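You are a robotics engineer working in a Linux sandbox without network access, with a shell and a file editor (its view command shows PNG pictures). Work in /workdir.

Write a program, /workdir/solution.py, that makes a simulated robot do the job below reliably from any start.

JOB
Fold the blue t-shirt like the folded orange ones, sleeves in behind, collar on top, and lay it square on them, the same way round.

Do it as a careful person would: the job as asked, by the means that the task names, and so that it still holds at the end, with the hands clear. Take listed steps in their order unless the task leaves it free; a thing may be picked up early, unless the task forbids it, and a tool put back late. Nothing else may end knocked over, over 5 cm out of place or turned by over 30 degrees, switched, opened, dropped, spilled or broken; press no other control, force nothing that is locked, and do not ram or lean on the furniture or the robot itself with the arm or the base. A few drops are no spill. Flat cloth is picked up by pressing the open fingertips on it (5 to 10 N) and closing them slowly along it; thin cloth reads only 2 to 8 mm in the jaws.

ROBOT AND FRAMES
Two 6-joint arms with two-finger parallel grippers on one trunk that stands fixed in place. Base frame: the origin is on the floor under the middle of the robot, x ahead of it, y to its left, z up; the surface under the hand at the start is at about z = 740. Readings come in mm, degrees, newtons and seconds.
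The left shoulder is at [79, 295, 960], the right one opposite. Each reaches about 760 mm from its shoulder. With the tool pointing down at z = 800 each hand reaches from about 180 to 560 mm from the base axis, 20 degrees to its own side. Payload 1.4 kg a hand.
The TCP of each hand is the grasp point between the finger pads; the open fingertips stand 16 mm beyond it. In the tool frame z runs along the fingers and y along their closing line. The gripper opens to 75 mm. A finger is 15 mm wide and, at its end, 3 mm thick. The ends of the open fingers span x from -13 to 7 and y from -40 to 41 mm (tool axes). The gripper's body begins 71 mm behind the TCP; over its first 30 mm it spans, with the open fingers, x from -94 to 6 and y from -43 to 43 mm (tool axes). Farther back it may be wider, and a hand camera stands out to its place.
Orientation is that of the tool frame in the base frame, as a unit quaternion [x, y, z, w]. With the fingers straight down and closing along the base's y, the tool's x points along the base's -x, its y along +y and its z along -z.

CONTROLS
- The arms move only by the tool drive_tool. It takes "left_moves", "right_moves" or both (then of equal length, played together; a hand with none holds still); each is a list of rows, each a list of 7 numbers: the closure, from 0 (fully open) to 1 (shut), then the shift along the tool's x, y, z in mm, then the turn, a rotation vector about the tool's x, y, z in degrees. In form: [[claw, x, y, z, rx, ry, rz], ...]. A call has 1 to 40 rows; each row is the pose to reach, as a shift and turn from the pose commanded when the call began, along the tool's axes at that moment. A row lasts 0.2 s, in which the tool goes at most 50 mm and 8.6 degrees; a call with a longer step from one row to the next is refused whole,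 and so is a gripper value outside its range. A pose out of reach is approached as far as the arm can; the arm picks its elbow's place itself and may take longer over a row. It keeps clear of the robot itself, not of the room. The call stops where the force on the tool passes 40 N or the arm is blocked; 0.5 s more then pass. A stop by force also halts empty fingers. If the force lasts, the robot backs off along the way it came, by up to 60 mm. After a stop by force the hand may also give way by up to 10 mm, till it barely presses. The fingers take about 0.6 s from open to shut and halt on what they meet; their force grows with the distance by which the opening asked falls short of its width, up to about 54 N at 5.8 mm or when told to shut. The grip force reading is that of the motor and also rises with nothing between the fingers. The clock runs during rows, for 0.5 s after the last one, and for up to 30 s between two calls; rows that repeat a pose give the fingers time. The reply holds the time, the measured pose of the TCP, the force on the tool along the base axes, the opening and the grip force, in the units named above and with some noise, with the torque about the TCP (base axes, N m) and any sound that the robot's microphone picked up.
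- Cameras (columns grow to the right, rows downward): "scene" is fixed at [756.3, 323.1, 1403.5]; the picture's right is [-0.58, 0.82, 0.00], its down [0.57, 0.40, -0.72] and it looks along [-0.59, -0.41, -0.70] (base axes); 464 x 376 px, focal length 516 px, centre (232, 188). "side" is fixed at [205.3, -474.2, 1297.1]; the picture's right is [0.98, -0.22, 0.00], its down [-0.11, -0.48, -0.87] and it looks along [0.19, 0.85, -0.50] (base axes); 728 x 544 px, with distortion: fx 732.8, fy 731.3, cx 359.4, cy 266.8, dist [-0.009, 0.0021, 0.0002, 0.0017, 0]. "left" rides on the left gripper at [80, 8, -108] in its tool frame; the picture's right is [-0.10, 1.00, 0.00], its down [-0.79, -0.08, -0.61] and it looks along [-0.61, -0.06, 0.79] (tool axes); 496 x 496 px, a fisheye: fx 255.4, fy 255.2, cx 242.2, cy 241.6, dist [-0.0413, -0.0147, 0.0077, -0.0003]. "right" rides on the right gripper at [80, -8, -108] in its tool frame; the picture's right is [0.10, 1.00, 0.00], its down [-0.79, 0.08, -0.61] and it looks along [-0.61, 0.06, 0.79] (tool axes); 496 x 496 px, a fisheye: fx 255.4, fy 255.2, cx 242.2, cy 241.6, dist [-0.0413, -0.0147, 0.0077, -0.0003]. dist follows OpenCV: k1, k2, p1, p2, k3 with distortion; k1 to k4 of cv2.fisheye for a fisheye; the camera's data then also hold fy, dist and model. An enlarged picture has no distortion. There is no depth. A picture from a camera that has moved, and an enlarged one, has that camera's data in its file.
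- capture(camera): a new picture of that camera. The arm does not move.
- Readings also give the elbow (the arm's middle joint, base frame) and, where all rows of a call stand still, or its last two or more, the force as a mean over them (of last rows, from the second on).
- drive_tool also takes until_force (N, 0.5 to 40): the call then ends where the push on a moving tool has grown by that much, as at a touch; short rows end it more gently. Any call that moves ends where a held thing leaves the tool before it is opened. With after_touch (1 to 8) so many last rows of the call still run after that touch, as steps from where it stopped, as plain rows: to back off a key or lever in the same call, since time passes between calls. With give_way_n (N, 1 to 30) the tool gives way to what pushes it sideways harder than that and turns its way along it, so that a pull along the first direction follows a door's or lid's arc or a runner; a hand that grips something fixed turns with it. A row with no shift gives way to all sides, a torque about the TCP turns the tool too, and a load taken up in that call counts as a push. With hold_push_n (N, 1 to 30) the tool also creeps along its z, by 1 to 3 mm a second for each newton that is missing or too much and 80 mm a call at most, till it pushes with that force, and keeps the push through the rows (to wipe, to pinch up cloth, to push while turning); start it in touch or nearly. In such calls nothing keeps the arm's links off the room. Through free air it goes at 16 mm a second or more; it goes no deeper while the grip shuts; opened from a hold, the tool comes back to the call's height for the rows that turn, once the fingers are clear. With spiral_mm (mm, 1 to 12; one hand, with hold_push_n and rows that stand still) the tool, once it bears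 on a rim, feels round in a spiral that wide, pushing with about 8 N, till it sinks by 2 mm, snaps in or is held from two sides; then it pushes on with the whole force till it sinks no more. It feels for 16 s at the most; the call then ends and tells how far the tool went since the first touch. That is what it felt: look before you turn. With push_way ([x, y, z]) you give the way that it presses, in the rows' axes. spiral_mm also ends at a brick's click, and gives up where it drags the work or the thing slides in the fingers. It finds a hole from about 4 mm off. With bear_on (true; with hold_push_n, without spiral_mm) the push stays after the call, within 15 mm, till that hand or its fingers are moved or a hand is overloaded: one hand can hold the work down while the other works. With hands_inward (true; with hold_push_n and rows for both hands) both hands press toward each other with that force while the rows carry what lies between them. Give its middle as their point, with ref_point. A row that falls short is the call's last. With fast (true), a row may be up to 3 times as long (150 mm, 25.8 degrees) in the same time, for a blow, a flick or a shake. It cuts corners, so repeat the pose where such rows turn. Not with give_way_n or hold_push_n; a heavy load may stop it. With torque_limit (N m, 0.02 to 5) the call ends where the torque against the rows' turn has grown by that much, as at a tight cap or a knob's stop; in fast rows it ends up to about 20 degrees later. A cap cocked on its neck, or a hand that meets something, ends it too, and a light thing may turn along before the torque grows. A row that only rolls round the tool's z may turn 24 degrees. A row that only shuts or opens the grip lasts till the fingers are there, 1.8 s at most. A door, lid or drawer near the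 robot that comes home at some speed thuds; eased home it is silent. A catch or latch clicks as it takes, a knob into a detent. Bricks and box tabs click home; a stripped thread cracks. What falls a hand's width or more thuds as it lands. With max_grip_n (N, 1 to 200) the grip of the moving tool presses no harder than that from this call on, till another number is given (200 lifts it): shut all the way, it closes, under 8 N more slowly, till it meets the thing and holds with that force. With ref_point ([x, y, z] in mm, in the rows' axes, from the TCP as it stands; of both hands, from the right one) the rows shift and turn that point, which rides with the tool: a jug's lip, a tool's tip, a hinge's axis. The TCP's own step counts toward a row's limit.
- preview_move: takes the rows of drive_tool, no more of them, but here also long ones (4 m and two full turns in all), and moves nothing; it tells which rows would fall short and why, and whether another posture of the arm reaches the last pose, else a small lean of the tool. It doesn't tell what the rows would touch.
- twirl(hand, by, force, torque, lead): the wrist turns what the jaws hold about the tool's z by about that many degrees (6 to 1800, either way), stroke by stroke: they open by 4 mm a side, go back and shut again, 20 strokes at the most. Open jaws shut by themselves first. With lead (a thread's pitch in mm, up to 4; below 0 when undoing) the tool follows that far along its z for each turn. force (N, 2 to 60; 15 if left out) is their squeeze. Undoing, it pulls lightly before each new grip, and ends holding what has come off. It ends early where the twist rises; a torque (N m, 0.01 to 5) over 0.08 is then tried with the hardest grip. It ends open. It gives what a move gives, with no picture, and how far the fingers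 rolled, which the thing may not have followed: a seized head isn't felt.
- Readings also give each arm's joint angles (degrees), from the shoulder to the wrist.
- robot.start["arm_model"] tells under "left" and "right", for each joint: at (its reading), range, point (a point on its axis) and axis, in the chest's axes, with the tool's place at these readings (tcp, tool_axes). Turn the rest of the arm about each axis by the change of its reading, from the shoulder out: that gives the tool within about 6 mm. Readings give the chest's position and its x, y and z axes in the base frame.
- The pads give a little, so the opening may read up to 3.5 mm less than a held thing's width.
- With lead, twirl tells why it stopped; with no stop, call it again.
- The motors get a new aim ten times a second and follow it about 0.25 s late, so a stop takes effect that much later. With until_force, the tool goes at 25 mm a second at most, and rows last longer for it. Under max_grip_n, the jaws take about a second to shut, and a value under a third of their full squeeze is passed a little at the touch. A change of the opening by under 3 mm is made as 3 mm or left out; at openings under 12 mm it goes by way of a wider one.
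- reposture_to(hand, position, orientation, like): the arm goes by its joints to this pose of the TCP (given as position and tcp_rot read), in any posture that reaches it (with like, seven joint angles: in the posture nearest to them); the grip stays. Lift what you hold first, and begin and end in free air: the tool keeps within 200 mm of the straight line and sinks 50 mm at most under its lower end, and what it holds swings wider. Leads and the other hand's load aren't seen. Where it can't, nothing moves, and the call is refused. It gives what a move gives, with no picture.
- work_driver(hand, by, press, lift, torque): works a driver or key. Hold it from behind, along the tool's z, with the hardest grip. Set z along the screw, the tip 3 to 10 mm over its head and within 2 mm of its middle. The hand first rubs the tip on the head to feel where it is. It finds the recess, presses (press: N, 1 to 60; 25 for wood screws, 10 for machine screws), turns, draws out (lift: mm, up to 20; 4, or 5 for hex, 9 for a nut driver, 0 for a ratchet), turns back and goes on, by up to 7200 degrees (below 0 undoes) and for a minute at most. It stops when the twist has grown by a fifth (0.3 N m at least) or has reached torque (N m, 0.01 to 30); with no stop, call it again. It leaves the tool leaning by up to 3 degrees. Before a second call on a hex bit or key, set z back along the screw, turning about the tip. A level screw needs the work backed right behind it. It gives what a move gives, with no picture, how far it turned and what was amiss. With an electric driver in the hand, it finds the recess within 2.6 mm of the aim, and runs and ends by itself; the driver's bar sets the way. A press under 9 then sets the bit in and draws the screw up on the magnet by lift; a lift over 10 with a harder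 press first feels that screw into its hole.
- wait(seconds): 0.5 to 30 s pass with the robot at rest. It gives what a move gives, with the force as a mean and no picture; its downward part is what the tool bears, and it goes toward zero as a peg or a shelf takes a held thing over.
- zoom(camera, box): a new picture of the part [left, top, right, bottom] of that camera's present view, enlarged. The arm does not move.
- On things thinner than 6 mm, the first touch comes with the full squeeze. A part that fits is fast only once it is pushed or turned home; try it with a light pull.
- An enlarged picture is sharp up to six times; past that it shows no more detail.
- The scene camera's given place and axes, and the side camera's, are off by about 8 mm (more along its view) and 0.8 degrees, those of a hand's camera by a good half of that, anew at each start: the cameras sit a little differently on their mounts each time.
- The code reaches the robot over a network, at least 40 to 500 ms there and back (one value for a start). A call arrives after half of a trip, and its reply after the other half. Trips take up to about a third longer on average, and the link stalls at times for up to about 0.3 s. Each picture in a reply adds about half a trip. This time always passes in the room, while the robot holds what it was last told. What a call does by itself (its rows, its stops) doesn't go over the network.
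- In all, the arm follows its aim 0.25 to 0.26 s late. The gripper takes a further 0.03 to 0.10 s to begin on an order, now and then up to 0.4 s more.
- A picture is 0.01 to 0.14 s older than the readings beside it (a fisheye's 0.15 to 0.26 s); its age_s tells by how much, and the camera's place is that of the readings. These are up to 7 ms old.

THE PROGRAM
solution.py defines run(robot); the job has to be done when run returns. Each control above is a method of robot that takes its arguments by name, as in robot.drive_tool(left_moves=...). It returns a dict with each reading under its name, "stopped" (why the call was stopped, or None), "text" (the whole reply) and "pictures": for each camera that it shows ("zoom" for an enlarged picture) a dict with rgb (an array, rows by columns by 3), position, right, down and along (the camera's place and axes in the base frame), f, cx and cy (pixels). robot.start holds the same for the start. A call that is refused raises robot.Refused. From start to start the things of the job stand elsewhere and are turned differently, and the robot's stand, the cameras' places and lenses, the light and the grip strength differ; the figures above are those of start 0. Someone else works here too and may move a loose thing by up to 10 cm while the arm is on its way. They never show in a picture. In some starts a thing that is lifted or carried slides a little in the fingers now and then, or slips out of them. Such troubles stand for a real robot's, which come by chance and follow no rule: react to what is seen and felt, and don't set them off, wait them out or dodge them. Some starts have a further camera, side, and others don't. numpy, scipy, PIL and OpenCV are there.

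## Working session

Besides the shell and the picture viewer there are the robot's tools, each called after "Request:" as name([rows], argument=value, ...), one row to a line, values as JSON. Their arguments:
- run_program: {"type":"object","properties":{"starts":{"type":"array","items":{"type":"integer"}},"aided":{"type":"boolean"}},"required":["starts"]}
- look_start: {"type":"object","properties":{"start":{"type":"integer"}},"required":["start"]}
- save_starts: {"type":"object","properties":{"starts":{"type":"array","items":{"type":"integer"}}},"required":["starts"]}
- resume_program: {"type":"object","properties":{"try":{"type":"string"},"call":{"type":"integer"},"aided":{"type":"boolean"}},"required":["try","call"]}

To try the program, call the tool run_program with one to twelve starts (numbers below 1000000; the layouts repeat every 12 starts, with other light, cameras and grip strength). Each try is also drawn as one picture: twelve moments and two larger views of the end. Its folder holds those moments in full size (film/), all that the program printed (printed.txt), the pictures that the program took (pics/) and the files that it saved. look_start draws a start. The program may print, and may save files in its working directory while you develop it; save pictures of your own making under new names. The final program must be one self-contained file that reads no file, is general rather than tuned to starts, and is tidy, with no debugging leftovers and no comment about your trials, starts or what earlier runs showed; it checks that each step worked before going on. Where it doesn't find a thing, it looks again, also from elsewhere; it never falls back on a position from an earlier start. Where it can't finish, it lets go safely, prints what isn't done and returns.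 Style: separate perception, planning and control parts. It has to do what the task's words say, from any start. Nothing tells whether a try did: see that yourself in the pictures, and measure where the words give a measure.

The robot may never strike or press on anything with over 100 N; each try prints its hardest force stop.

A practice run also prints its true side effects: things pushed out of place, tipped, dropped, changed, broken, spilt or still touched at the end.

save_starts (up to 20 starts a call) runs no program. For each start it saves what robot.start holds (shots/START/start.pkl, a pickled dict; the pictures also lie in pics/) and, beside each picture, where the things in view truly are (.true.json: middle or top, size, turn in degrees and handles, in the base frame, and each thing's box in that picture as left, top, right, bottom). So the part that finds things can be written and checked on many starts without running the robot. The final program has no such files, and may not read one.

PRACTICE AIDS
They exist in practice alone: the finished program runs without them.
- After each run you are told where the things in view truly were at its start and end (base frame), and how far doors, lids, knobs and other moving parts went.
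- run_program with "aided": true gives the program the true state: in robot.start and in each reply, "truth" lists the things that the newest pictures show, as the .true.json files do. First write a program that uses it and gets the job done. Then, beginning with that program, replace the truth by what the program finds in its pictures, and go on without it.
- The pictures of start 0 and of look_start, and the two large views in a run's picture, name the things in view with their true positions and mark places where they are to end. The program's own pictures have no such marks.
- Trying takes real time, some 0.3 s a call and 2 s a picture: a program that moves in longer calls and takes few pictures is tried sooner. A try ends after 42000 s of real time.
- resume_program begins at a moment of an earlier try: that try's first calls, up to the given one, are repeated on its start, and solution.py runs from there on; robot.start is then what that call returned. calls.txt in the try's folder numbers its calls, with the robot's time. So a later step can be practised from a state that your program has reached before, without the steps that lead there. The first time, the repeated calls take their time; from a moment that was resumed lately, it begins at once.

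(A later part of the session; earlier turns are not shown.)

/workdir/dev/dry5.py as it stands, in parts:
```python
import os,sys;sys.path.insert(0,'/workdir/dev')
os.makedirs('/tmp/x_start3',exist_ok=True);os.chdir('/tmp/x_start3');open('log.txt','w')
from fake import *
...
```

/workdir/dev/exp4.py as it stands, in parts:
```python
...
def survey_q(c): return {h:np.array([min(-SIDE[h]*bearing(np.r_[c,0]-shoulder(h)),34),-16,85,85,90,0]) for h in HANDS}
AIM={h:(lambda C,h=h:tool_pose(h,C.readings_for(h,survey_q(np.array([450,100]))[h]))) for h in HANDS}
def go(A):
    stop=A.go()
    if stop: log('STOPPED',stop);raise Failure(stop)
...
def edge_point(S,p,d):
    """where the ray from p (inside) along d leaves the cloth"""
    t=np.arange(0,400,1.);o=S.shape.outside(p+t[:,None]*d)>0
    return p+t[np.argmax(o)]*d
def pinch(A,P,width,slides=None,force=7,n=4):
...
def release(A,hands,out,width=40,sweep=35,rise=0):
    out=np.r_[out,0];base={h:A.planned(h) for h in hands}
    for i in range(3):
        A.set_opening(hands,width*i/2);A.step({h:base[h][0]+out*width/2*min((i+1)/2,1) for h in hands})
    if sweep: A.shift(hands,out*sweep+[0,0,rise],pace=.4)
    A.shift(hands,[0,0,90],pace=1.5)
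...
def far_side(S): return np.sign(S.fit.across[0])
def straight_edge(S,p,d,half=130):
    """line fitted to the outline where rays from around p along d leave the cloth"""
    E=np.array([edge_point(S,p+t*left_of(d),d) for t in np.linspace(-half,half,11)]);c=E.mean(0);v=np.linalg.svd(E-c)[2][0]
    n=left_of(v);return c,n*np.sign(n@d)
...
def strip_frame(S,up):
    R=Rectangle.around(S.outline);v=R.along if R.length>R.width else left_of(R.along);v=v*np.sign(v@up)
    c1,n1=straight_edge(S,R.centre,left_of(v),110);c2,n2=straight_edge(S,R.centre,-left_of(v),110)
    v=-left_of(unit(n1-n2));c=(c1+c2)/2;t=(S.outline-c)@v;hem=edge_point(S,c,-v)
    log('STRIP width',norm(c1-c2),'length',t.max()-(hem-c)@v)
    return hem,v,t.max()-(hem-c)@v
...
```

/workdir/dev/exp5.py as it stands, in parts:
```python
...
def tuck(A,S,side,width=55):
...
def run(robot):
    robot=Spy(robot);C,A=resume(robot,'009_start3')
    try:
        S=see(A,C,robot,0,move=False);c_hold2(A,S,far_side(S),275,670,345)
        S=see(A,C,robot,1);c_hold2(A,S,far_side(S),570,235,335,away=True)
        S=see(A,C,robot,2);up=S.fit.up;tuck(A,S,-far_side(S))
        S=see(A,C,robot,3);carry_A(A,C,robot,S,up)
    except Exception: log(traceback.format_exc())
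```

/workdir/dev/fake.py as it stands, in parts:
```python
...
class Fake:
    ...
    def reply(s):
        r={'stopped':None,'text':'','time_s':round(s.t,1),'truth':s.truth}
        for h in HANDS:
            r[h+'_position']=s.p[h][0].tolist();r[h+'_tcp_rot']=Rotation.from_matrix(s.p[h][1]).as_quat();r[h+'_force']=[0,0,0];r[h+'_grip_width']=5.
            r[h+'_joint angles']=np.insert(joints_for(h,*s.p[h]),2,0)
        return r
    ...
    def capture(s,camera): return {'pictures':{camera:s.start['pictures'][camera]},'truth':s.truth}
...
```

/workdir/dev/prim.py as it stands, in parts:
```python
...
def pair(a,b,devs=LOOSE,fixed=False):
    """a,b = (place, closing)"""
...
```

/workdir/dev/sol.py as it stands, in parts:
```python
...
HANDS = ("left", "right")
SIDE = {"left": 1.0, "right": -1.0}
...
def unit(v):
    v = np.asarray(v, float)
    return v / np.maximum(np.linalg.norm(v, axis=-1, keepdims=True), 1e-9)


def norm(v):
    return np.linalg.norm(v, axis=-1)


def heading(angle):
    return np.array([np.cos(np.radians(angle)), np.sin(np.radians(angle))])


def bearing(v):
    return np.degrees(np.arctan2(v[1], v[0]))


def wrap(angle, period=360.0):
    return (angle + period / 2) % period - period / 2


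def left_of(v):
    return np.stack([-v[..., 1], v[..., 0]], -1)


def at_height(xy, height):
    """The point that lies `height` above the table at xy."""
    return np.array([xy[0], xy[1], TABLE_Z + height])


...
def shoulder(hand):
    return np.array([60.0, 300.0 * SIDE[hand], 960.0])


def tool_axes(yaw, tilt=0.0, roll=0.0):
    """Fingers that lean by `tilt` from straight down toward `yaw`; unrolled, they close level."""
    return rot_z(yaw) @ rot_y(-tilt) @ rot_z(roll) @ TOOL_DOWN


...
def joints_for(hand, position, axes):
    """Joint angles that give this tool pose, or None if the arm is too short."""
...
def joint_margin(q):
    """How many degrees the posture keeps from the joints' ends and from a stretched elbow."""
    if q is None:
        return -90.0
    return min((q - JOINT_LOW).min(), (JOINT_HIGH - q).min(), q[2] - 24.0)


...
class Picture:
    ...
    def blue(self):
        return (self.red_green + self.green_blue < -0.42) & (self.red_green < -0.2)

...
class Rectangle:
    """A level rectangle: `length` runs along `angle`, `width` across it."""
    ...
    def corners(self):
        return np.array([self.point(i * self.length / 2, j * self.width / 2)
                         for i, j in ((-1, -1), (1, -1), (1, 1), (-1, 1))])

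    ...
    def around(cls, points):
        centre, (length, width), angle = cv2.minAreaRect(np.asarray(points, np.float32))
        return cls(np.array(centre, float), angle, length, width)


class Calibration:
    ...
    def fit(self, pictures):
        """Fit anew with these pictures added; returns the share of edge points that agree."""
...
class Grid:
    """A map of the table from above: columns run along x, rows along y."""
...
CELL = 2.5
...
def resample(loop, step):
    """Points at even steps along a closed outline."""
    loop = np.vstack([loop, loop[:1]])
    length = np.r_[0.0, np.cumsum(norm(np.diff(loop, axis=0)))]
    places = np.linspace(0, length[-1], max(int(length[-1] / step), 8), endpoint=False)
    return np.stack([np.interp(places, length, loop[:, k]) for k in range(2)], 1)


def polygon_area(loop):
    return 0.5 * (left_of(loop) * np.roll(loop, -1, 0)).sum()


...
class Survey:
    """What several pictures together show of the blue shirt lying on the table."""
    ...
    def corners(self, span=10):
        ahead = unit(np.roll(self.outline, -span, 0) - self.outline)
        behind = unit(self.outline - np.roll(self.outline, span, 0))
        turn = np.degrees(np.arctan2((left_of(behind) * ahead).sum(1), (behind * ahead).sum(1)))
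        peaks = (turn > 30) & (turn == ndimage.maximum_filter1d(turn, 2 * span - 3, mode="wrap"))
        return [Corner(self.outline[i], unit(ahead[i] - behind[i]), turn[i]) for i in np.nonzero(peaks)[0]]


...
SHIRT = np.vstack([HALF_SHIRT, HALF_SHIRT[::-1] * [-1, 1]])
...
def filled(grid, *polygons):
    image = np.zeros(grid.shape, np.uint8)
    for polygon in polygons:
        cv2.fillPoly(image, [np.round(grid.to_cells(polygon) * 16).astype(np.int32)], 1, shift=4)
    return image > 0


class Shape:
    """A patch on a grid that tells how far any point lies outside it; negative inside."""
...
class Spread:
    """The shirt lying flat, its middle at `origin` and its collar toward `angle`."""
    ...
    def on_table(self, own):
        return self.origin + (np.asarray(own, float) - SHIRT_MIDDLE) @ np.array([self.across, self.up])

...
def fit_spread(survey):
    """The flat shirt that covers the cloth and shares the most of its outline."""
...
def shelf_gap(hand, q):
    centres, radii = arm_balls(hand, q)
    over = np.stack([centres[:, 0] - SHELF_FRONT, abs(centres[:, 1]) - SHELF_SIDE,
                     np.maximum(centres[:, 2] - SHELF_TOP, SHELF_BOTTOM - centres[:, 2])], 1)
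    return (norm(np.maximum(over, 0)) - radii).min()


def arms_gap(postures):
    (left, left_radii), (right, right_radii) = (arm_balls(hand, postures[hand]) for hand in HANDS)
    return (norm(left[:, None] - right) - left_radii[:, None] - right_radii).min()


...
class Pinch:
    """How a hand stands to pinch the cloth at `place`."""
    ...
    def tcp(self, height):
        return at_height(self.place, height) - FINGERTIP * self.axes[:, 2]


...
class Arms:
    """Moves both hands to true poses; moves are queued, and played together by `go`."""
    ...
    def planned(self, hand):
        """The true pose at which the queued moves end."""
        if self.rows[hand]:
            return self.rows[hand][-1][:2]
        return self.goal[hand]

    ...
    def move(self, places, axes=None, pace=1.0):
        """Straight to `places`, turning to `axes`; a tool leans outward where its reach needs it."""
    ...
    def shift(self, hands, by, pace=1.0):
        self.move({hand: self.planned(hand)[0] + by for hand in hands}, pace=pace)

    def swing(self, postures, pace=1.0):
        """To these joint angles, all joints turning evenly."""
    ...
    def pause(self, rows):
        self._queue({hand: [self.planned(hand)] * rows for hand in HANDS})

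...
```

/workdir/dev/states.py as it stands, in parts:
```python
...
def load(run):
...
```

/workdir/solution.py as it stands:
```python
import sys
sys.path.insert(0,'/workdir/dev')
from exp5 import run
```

View /tmp/a.png

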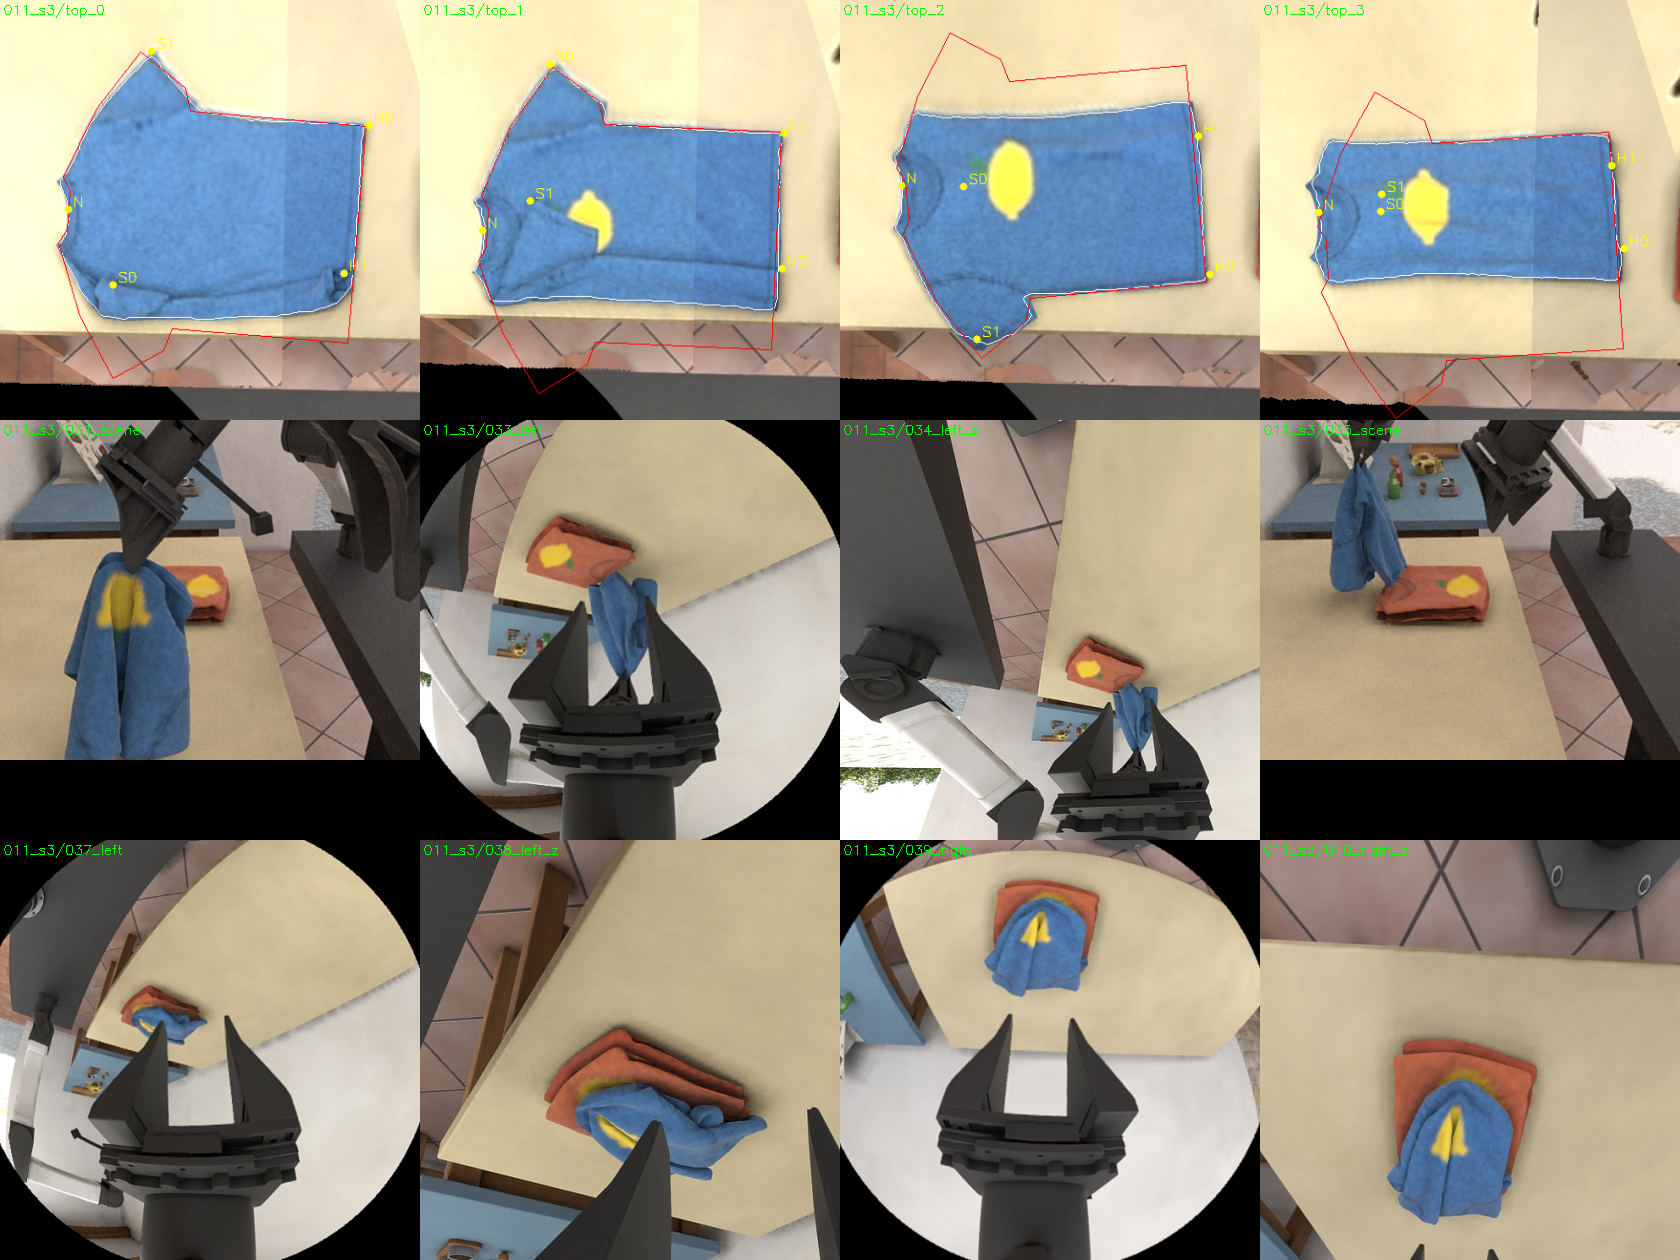

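```bash
cd /workdir
cat > dev/feas1.py <<'E'
import sys,pickle;sys.path.insert(0,'/workdir/dev')
from sol import *
np.set_printoptions(precision=0,suppress=True,linewidth=200)
# table: min tilt as a function of radius and yaw relative to the radial direction
R=np.arange(100,720,10.);Y=np.arange(-180,180,5.);T=np.full((len(R),len(Y)),99.)
for i,r in enumerate(R):
    for j,y in enumerate(Y):
        for t in range(0,46,5):
            ax=tool_axes(y,t)
            if joint_margin(joints_for('left',at_height((60+r,300),0)-16*ax[:,2],ax))>=5: T[i,j]=t;break
pickle.dump((R,Y,T),open('/tmp/T.pkl','wb'))
for j in range(36,62,3): print(int(Y[j]),[int(R[T[:,j]<=t].max()) if (T[:,j]<=t).any() else 0 for t in(0,15,30,45)],'min',R[T[:,j]<99].min() if (T[:,j]<99).any() else None)
def tilt(h,P,closing):
    d=P-shoulder(h)[:2];r=norm(d);az=np.degrees(np.arctan2(d[...,1],d[...,0]));i=np.clip(np.round((r-100)/10).astype(int),0,len(R)-1)
    t=np.minimum(*[T[i,np.round((closing+k-az+180)/5).astype(int)%72] for k in(90,-90)])
    return np.where((P[...,0]<200)&(abs(P[...,1])<500),99,t)
for name,n,off in(('4',unit([1,-1]),411/2**.5),('8',unit([1,-1]),350/2**.5),('straight',np.array([1,0.]),250)):
  for inset in(20,50):
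    X,Yy,A=np.meshgrid(np.arange(200,750,10.),np.arange(-500,300,10.),np.arange(-90,90,5.),indexing='ij');C=np.stack([X,Yy],-1)
    a=np.stack([np.cos(np.radians(A)),np.sin(np.radians(A))],-1);l=left_of(a);g=225-inset
    ends=lambda u:(C+u*a+g*l,C+u*a-g*l)
    dep=lambda P:P@n-off
    cost=np.zeros(X.shape);ok=np.ones(X.shape,bool)
    for u in(-107,107):
        L,Rr=ends(u);ok&=(dep(L)>25)&(dep(Rr)>25)
    t2=np.maximum(tilt('left',ends(-107)[0],A),tilt('right',ends(-107)[1],A))
    t1=np.maximum(tilt('left',ends(107)[0],A),tilt('right',ends(107)[1],A))
    rel=np.maximum(norm(ends(140)[0]-shoulder('left')[:2]),norm(ends(140)[1]-shoulder('right')[:2]))
    tm=np.minimum(*[np.maximum(tilt('left',C+k*85*a,A+90),tilt('right',C-k*85*a,A+90)) for k in(1,-1)])
    for what,c in(('both lines',np.maximum(t1,t2)),('near line+release',np.maximum(t2,(rel-500)/3.5)),('+mid',np.maximum(np.maximum(t2,(rel-500)/3.5),tm))):
        c=np.where(ok,c,199);k=np.unravel_index(c.argmin(),c.shape);print(name,inset,what,'best',round(c[k]),C[k],A[k],'n<=30',(c<=30).sum(),'n<=45',(c<=45).sum())
E
python dev/feas1.py
```

```text
0 [480, 550, 620, 680] min 100.0
15 [480, 550, 610, 670] min 100.0
30 [490, 550, 600, 660] min 100.0
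45 [490, 540, 590, 630] min 100.0
60 [500, 540, 570, 590] min 100.0
75 [510, 530, 540, 550] min 110.0
90 [520, 530, 530, 530] min 110.0
105 [540, 540, 540, 540] min 120.0
120 [330, 330, 330, 330] min 130.0
4 20 both lines best 20 [ 390. -390.] 25.0 n<=30 132 n<=45 982
4 20 near line+release best 24 [ 390. -390.] 25.0 n<=30 35 n<=45 740
4 20 +mid best 61 [ 500. -240.] -10.0 n<=30 0 n<=45 0
4 50 both lines best 15 [ 410. -320.] 30.0 n<=30 354 n<=45 1497
4 50 near line+release best 19 [ 410. -320.] 30.0 n<=30 219 n<=45 1309
4 50 +mid best 59 [ 480. -240.] -10.0 n<=30 0 n<=45 0
8 20 both lines best 15 [ 380. -350.] 20.0 n<=30 455 n<=45 1805
8 20 near line+release best 15 [ 380. -340.] 20.0 n<=30 243 n<=45 1705
8 20 +mid best 45 [ 420. -260.] -10.0 n<=30 0 n<=45 6
8 50 both lines best 10 [ 380. -310.] 25.0 n<=30 866 n<=45 2488
8 50 near line+release best 8 [ 380. -290.] 25.0 n<=30 628 n<=45 2482
8 50 +mid best 40 [ 470. -200.] 0.0 n<=30 0 n<=45 27
straight 20 both lines best 0 [ 390. -150.] 0.0 n<=30 1477 n<=45 2229
straight 20 near line+release best 0 [390. -70.] 0.0 n<=30 2128 n<=45 5165
straight 20 +mid best 0 [390. -70.] 0.0 n<=30 1584 n<=45 3420
straight 50 both lines best 0 [ 390. -120.] 0.0 n<=30 1526 n<=45 3126
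straight 50 near line+release best 0 [390. -40.] 0.0 n<=30 2157 n<=45 5997
straight 50 +mid best 0 [390. -40.] 0.0 n<=30 1564 n<=45 3533
```

```bash
cd /workdir
cat > dev/exp6.py <<'E'
from exp5 import *
def resume2(robot,cal,aim):
    C=pickle.load(open(f'/workdir/runs/{cal}/cal.pkl','rb'));A=Arms(robot,C);A.aim=pickle.load(open(f'/workdir/runs/{aim}.pkl','rb'));return C,A
def tuck2(A,S,side,drag,width=55):
    F=S.fit;c,a=straight_edge(S,F.on_table((0,220)),-side*F.across);v=left_of(a);mid=c-212*a
    spots=[edge_point(S,mid,d*v)-20*d*v for d in(-1,1)]
    P=pair(*[(p,bearing(a)) for p in spots],devs=(0,-10,10))
    pinch(A,P,width,{h:a*width/2 for h in HANDS})
    to=lambda s,z:{k:at_height(p.place+s*a+np.sign((p.place-mid)@v)*3*v,z+16) for k,p in P.items()}
    for s,z in((50,75),(100,140),(175,170)): A.move(to(s,z))
    A.pause(2);A.move(to(175,130));A.move(to(75,48),pace=.8);A.move(to(width/2-2,12),pace=.5)
    A.shift(HANDS,[*drag,0],pace=.6)
    release(A,HANDS,-a)
def stance_pair(spots,yaws,least=0):
    best=None
    for tl in range(0,46,5):
        for tr in range(0,46,5):
            P={h:Pinch(h,spots[h],yaws[h],t,None) for h,t in zip(HANDS,(tl,tr))}
            for h,p in P.items(): p.joints=joints_for(h,p.tcp(0),p.axes)
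            if min(joint_margin(p.joints) for p in P.values())<6: continue
            g=arms_gap({h:p.joints for h,p in P.items()});cost=tl+tr+3*max(0,5-g)
            if best is None or cost<best[0]: best=(cost,P,g,[shelf_gap(h,p.joints) for h,p in P.items()])
    log('STANCE',best and(best[0],best[2:],[p.tilt for p in best[1].values()]));return best[1]
def carry2(A,robot,P,v,centre,ang,grip,tilts,top=0,peel=0):
    w=heading(ang);turn=wrap(ang-bearing(v));mid=(P['left'].place+P['right'].place)/2;D=244-grip
    off={h:(P[h].place-mid)@left_of(v) for h in HANDS};off={h:o+2*np.sign(o) for h,o in off.items()}
    on=lambda s,z:{h:at_height(centre+s*w+off[h]*left_of(w),top+z+16) for h in HANDS}
    if peel:
        for k in(25,50,75):
            co,si=heading(k);A.move({h:at_height(P[h].place+v*D*(1-co)*peel,16+D*si) for h in HANDS},pace=.9)
    A.move({h:A.planned(h)[0]*[1,1,0]+[0,0,756+top+D+45] for h in HANDS})
    p0=(A.planned('left')[0]+A.planned('right')[0])/2;p1=at_height(centre+140*w,top+D+45+16)
    for k in np.linspace(0,1,6)[1:]:
        vv=heading(bearing(v)+k*turn)
        A.move({h:p0+k*(p1-p0)+np.r_[off[h]*left_of(vv),0] for h in HANDS},{h:tool_axes(P[h].yaw+k*turn,P[h].tilt+k*(tilts[h]-P[h].tilt)) for h in HANDS},pace=1.2)
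    A.pause(2);go(A);robot.capture(camera='scene');log('HANG',blue(robot.truth))
    A.move(on(140,D+5),pace=.6);A.move(on(80,D-40),pace=.8);A.move(on(-122+grip+45,48),pace=.8);A.move(on(-122+grip,20),pace=.5)
    release(A,HANDS,-w,sweep=35)
def run(robot):
    robot=Spy(robot);C,A=resume2(robot,'009_start3','011_start3/aim_2')
    try:
        S=see(A,C,robot,0,move=False);up=S.fit.up;tuck2(A,S,-far_side(S),(-80,-40))
        S=see(A,C,robot,1);hem,v,L=strip_frame(S,up);mid=hem+(L-243)*v
        e=[edge_point(S,mid,d*left_of(v))-20*d*left_of(v) for d in(1,-1)]
        P=stance_pair(dict(zip(HANDS,e)),{h:bearing(v)-90 for h in HANDS});pinch(A,P,55)
        carry2(A,robot,P,v,np.array([440,60]),0,25,{'left':P['left'].tilt,'right':P['right'].tilt})
        S=see(A,C,robot,2);R=Rectangle.around(S.outline);c,n=straight_edge(S,R.centre,np.array([-1.,0]),70);v=-n
        e=[edge_point(S,c+45*v,d*left_of(v))-20*d*left_of(v)-41*v for d in(1,-1)]
        P=stance_pair(dict(zip(HANDS,e)),{h:bearing(v)-90*SIDE[h] for h in HANDS});pinch(A,P,55,{h:v*26 for h in HANDS})
        carry2(A,robot,P,v,np.array([450,0]),0,30,{h:P[h].tilt for h in HANDS},peel=.8)
        S=see(A,C,robot,3)
    except Exception: log(traceback.format_exc())
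E
cat > dev/dry6.py <<'E'
import os,sys;sys.path.insert(0,'/workdir/dev')
os.makedirs('/tmp/x_start3',exist_ok=True);os.chdir('/tmp/x_start3');open('log.txt','w')
from fake import *
import exp4,exp6,states
C=pickle.load(open('/workdir/runs/009_start3/cal.pkl','rb'))
def synth(P):
    S=Survey.__new__(Survey);S.grid=g=Grid((0,-500),(900,600),CELL);S.mask=filled(g,P);S.shape=Shape(g,S.mask);S.print_area=0
    S.outline=resample(P,4.);S.outline=S.outline if polygon_area(S.outline)>0 else S.outline[::-1];S.centre=g.points[S.mask].mean(0);return S
def see(A,C,robot,tag,marks=(),move=True):
    if move: A.swing(exp4.survey_q(np.array([450,100])),pace=2);A.pause(2);A.go()
    F=Spread(np.array([468.,112]) if tag==0 else np.array([388.,72]),90.);P=SHIRT.copy();P[:,0]=np.minimum(P[:,0],107)
    if tag>=1: P[:,0]=np.clip(P[:,0],-107,107)
    S=synth(F.on_table(P) if tag<2 else Rectangle(np.array([440,60.]),0,244,215).corners());S.fit=fit_spread(S)[0];return S
exp6.see=see
r=Fake(3);r.p={h:exp4.AIM[h](C) for h in HANDS};r.start.update(r.reply())
exp6.run(r);print(open('log.txt').read())
E
python dev/dry6.py | cut -c1-220;  printf "import sys\nsys.path.insert(0,'/workdir/dev')\nfrom exp6 import run\n" > solution.py; sed -n 58,66p runs/011_start3/calls.txt
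```

```text
#1 drive_tool t=2.4 real=0/0 rows=8 {'fast': True} L [365, 309, 848] F[0, 0, 0] w5.0 R [370, -92, 845] F[0, 0, 0] w5.0 
#2 drive_tool t=6.0 real=0/0 rows=14  L [381, 313, 746] F[0, 0, 0] w5.0 R [388, -93, 740] F[0, 0, 0] w5.0 
GRAB ('left', array([365.2, 301.7]), 89, 0, 'err', array([-12. ,   4. , -11.8]), 5.0) ('right', array([ 364.3, -109.3]), 89, 0, 'err', array([-10. ,  -1.5, -15.2]), 5.0)
#3 drive_tool t=14.2 real=0/0 rows=37 {'fast': True} L [255, 203, 1122] F[0, 0, 0] w5.0 R [251, -162, 1126] F[0, 0, 0] w5.0 
STRIP width 219.0 length 468.3755004845347
STANCE (55, (np.float64(10.687581853991333), [np.float64(30.02577425137889), np.float64(117.27579721830895)]), [40, 15])
#4 drive_tool t=16.0 real=0/1 rows=5 {'fast': True} L [294, 61, 842] F[0, 0, 0] w5.0 R [474, 78, 851] F[0, 0, 0] w5.0 
#5 drive_tool t=19.6 real=0/1 rows=14  L [274, 78, 735] F[0, 0, 0] w5.0 R [460, 66, 728] F[0, 0, 0] w5.0 
GRAB ('left', array([298.5,  55.8]), 0, 40, 'err', array([-20.2,  17.3, -17.4]), 5.0) ('right', array([476.5,  55.8]), 0, 15, 'err', array([-16.1, -13.4, -30.1]), 5.0)
#6 drive_tool t=24.2 real=0/1 rows=19 {'fast': True} L [579, 167, 1024] F[0, 0, 0] w5.0 R [585, -11, 1032] F[0, 0, 0] w5.0 
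#7 capture scene real=0
HANG {'name': 'blue t-shirt', 'centre': [553.0, 35.0, 766.0], 'corners': [[599.0, -91.0, 769.0], [652.0, 102.0, 743.0], [496.0, 173.0, 748.0], [444.0, -34.0, 745.0]], 'top_z': 820.0, 'own_corners': [[507.0, -4.0, 746.0],
#8 drive_tool t=30.8 real=0/1 rows=29 {'fast': True} L [255, 203, 1122] F[0, 0, 0] w5.0 R [251, -162, 1126] F[0, 0, 0] w5.0 
STANCE (np.float64(24.462213959571827), (np.float64(3.512595346809391), [np.float64(117.99994390201431), np.float64(118.22479859150204)]), [20, 0])
#9 drive_tool t=32.4 real=0/1 rows=4 {'fast': True} L [319, 162, 846] F[0, 0, 0] w5.0 R [321, -10, 845] F[0, 0, 0] w5.0 
#10 drive_tool t=36.0 real=0/1 rows=14  L [332, 171, 746] F[0, 0, 0] w5.0 R [340, -13, 738] F[0, 0, 0] w5.0 
GRAB ('left', array([320., 149.]), -90, 20, 'err', array([-14. ,   9.1, -10.8]), 5.0) ('right', array([320., -29.]), 90, 0, 'err', array([ -8.1,  -3.3, -16.1]), 5.0)
#11 drive_tool t=40.2 real=0/1 rows=17  L [591, 107, 1019] F[0, 0, 0] w5.0 R [595, -71, 1025] F[0, 0, 0] w5.0 
#12 capture scene real=0
HANG {'name': 'blue t-shirt', 'centre': [553.0, 35.0, 766.0], 'corners': [[599.0, -91.0, 769.0], [652.0, 102.0, 743.0], [496.0, 173.0, 748.0], [444.0, -34.0, 745.0]], 'top_z': 820.0, 'own_corners': [[507.0, -4.0, 746.0],
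#13 drive_tool t=46.2 real=0/1 rows=26 {'fast': True} L [255, 203, 1122] F[0, 0, 0] w5.0 R [251, -162, 1126] F[0, 0, 0] w5.0 

58 117.1 s zoom
59 117.7 s zoom
60 120.8 s drive_tool
61 124.5 s drive_tool
62 133.7 s drive_tool
63 136.0 s drive_tool
64 136.4 s capture
65 136.9 s capture
66 137.6 s zoom
```

```bash
cd /workdir; ls; ls dev src runs; cat solution.py
```

```text
dev
pics
runs
shots
solution.py
src
start0
dev:
__pycache__
acc1.py
build.py
cal0.py
cal1.py
cal2.py
cal3.py
cal4.py
cal_0.pkl
cal_1.pkl
cal_2.pkl
cal_3.pkl
cal_4.pkl
cal_5.pkl
cal_6.pkl
cal_7.pkl
cal_edges.pkl
chk0.py
dbg.py
dry3.py
dry4.py
dry5.py
dry6.py
exp1.py
exp2.py
exp3.py
exp4.py
exp5.py
exp6.py
fake.py
feas1.py
fit1.py
fit2.py
lib0.py
lie_old.py
mkstates.py
mont.py
prim.py
rows.py
sheet.py
sheet_left.png
sheet_right.png
sheet_scene.png
sheet_side.png
sol.py
states.pkl
states.py

runs:
002_start1
003_start0
004_start0
004_start1
004_start10
004_start11
004_start2
004_start3
004_start4
004_start5
004_start6
004_start7
004_start8
004_start9
005_start0
005_start1
005_start10
005_start11
005_start2
005_start3
005_start7
005_start9
006_start0
006_start1
006_start10
006_start11
006_start12
006_start13
006_start14
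006_start2
006_start3
006_start6
006_start7
006_start9
007_start9
008_start12
009_start0
009_start1
009_start10
009_start11
009_start12
009_start13
009_start14
009_start2
009_start3
009_start6
009_start7
009_start9
010_start3
011_start3

src:
a_base.py
b_vision.py
c_survey.py
c_tshirt.py
d_plan.py
e_control.py
import sys
sys.path.insert(0,'/workdir/dev')
from exp6 import run
```

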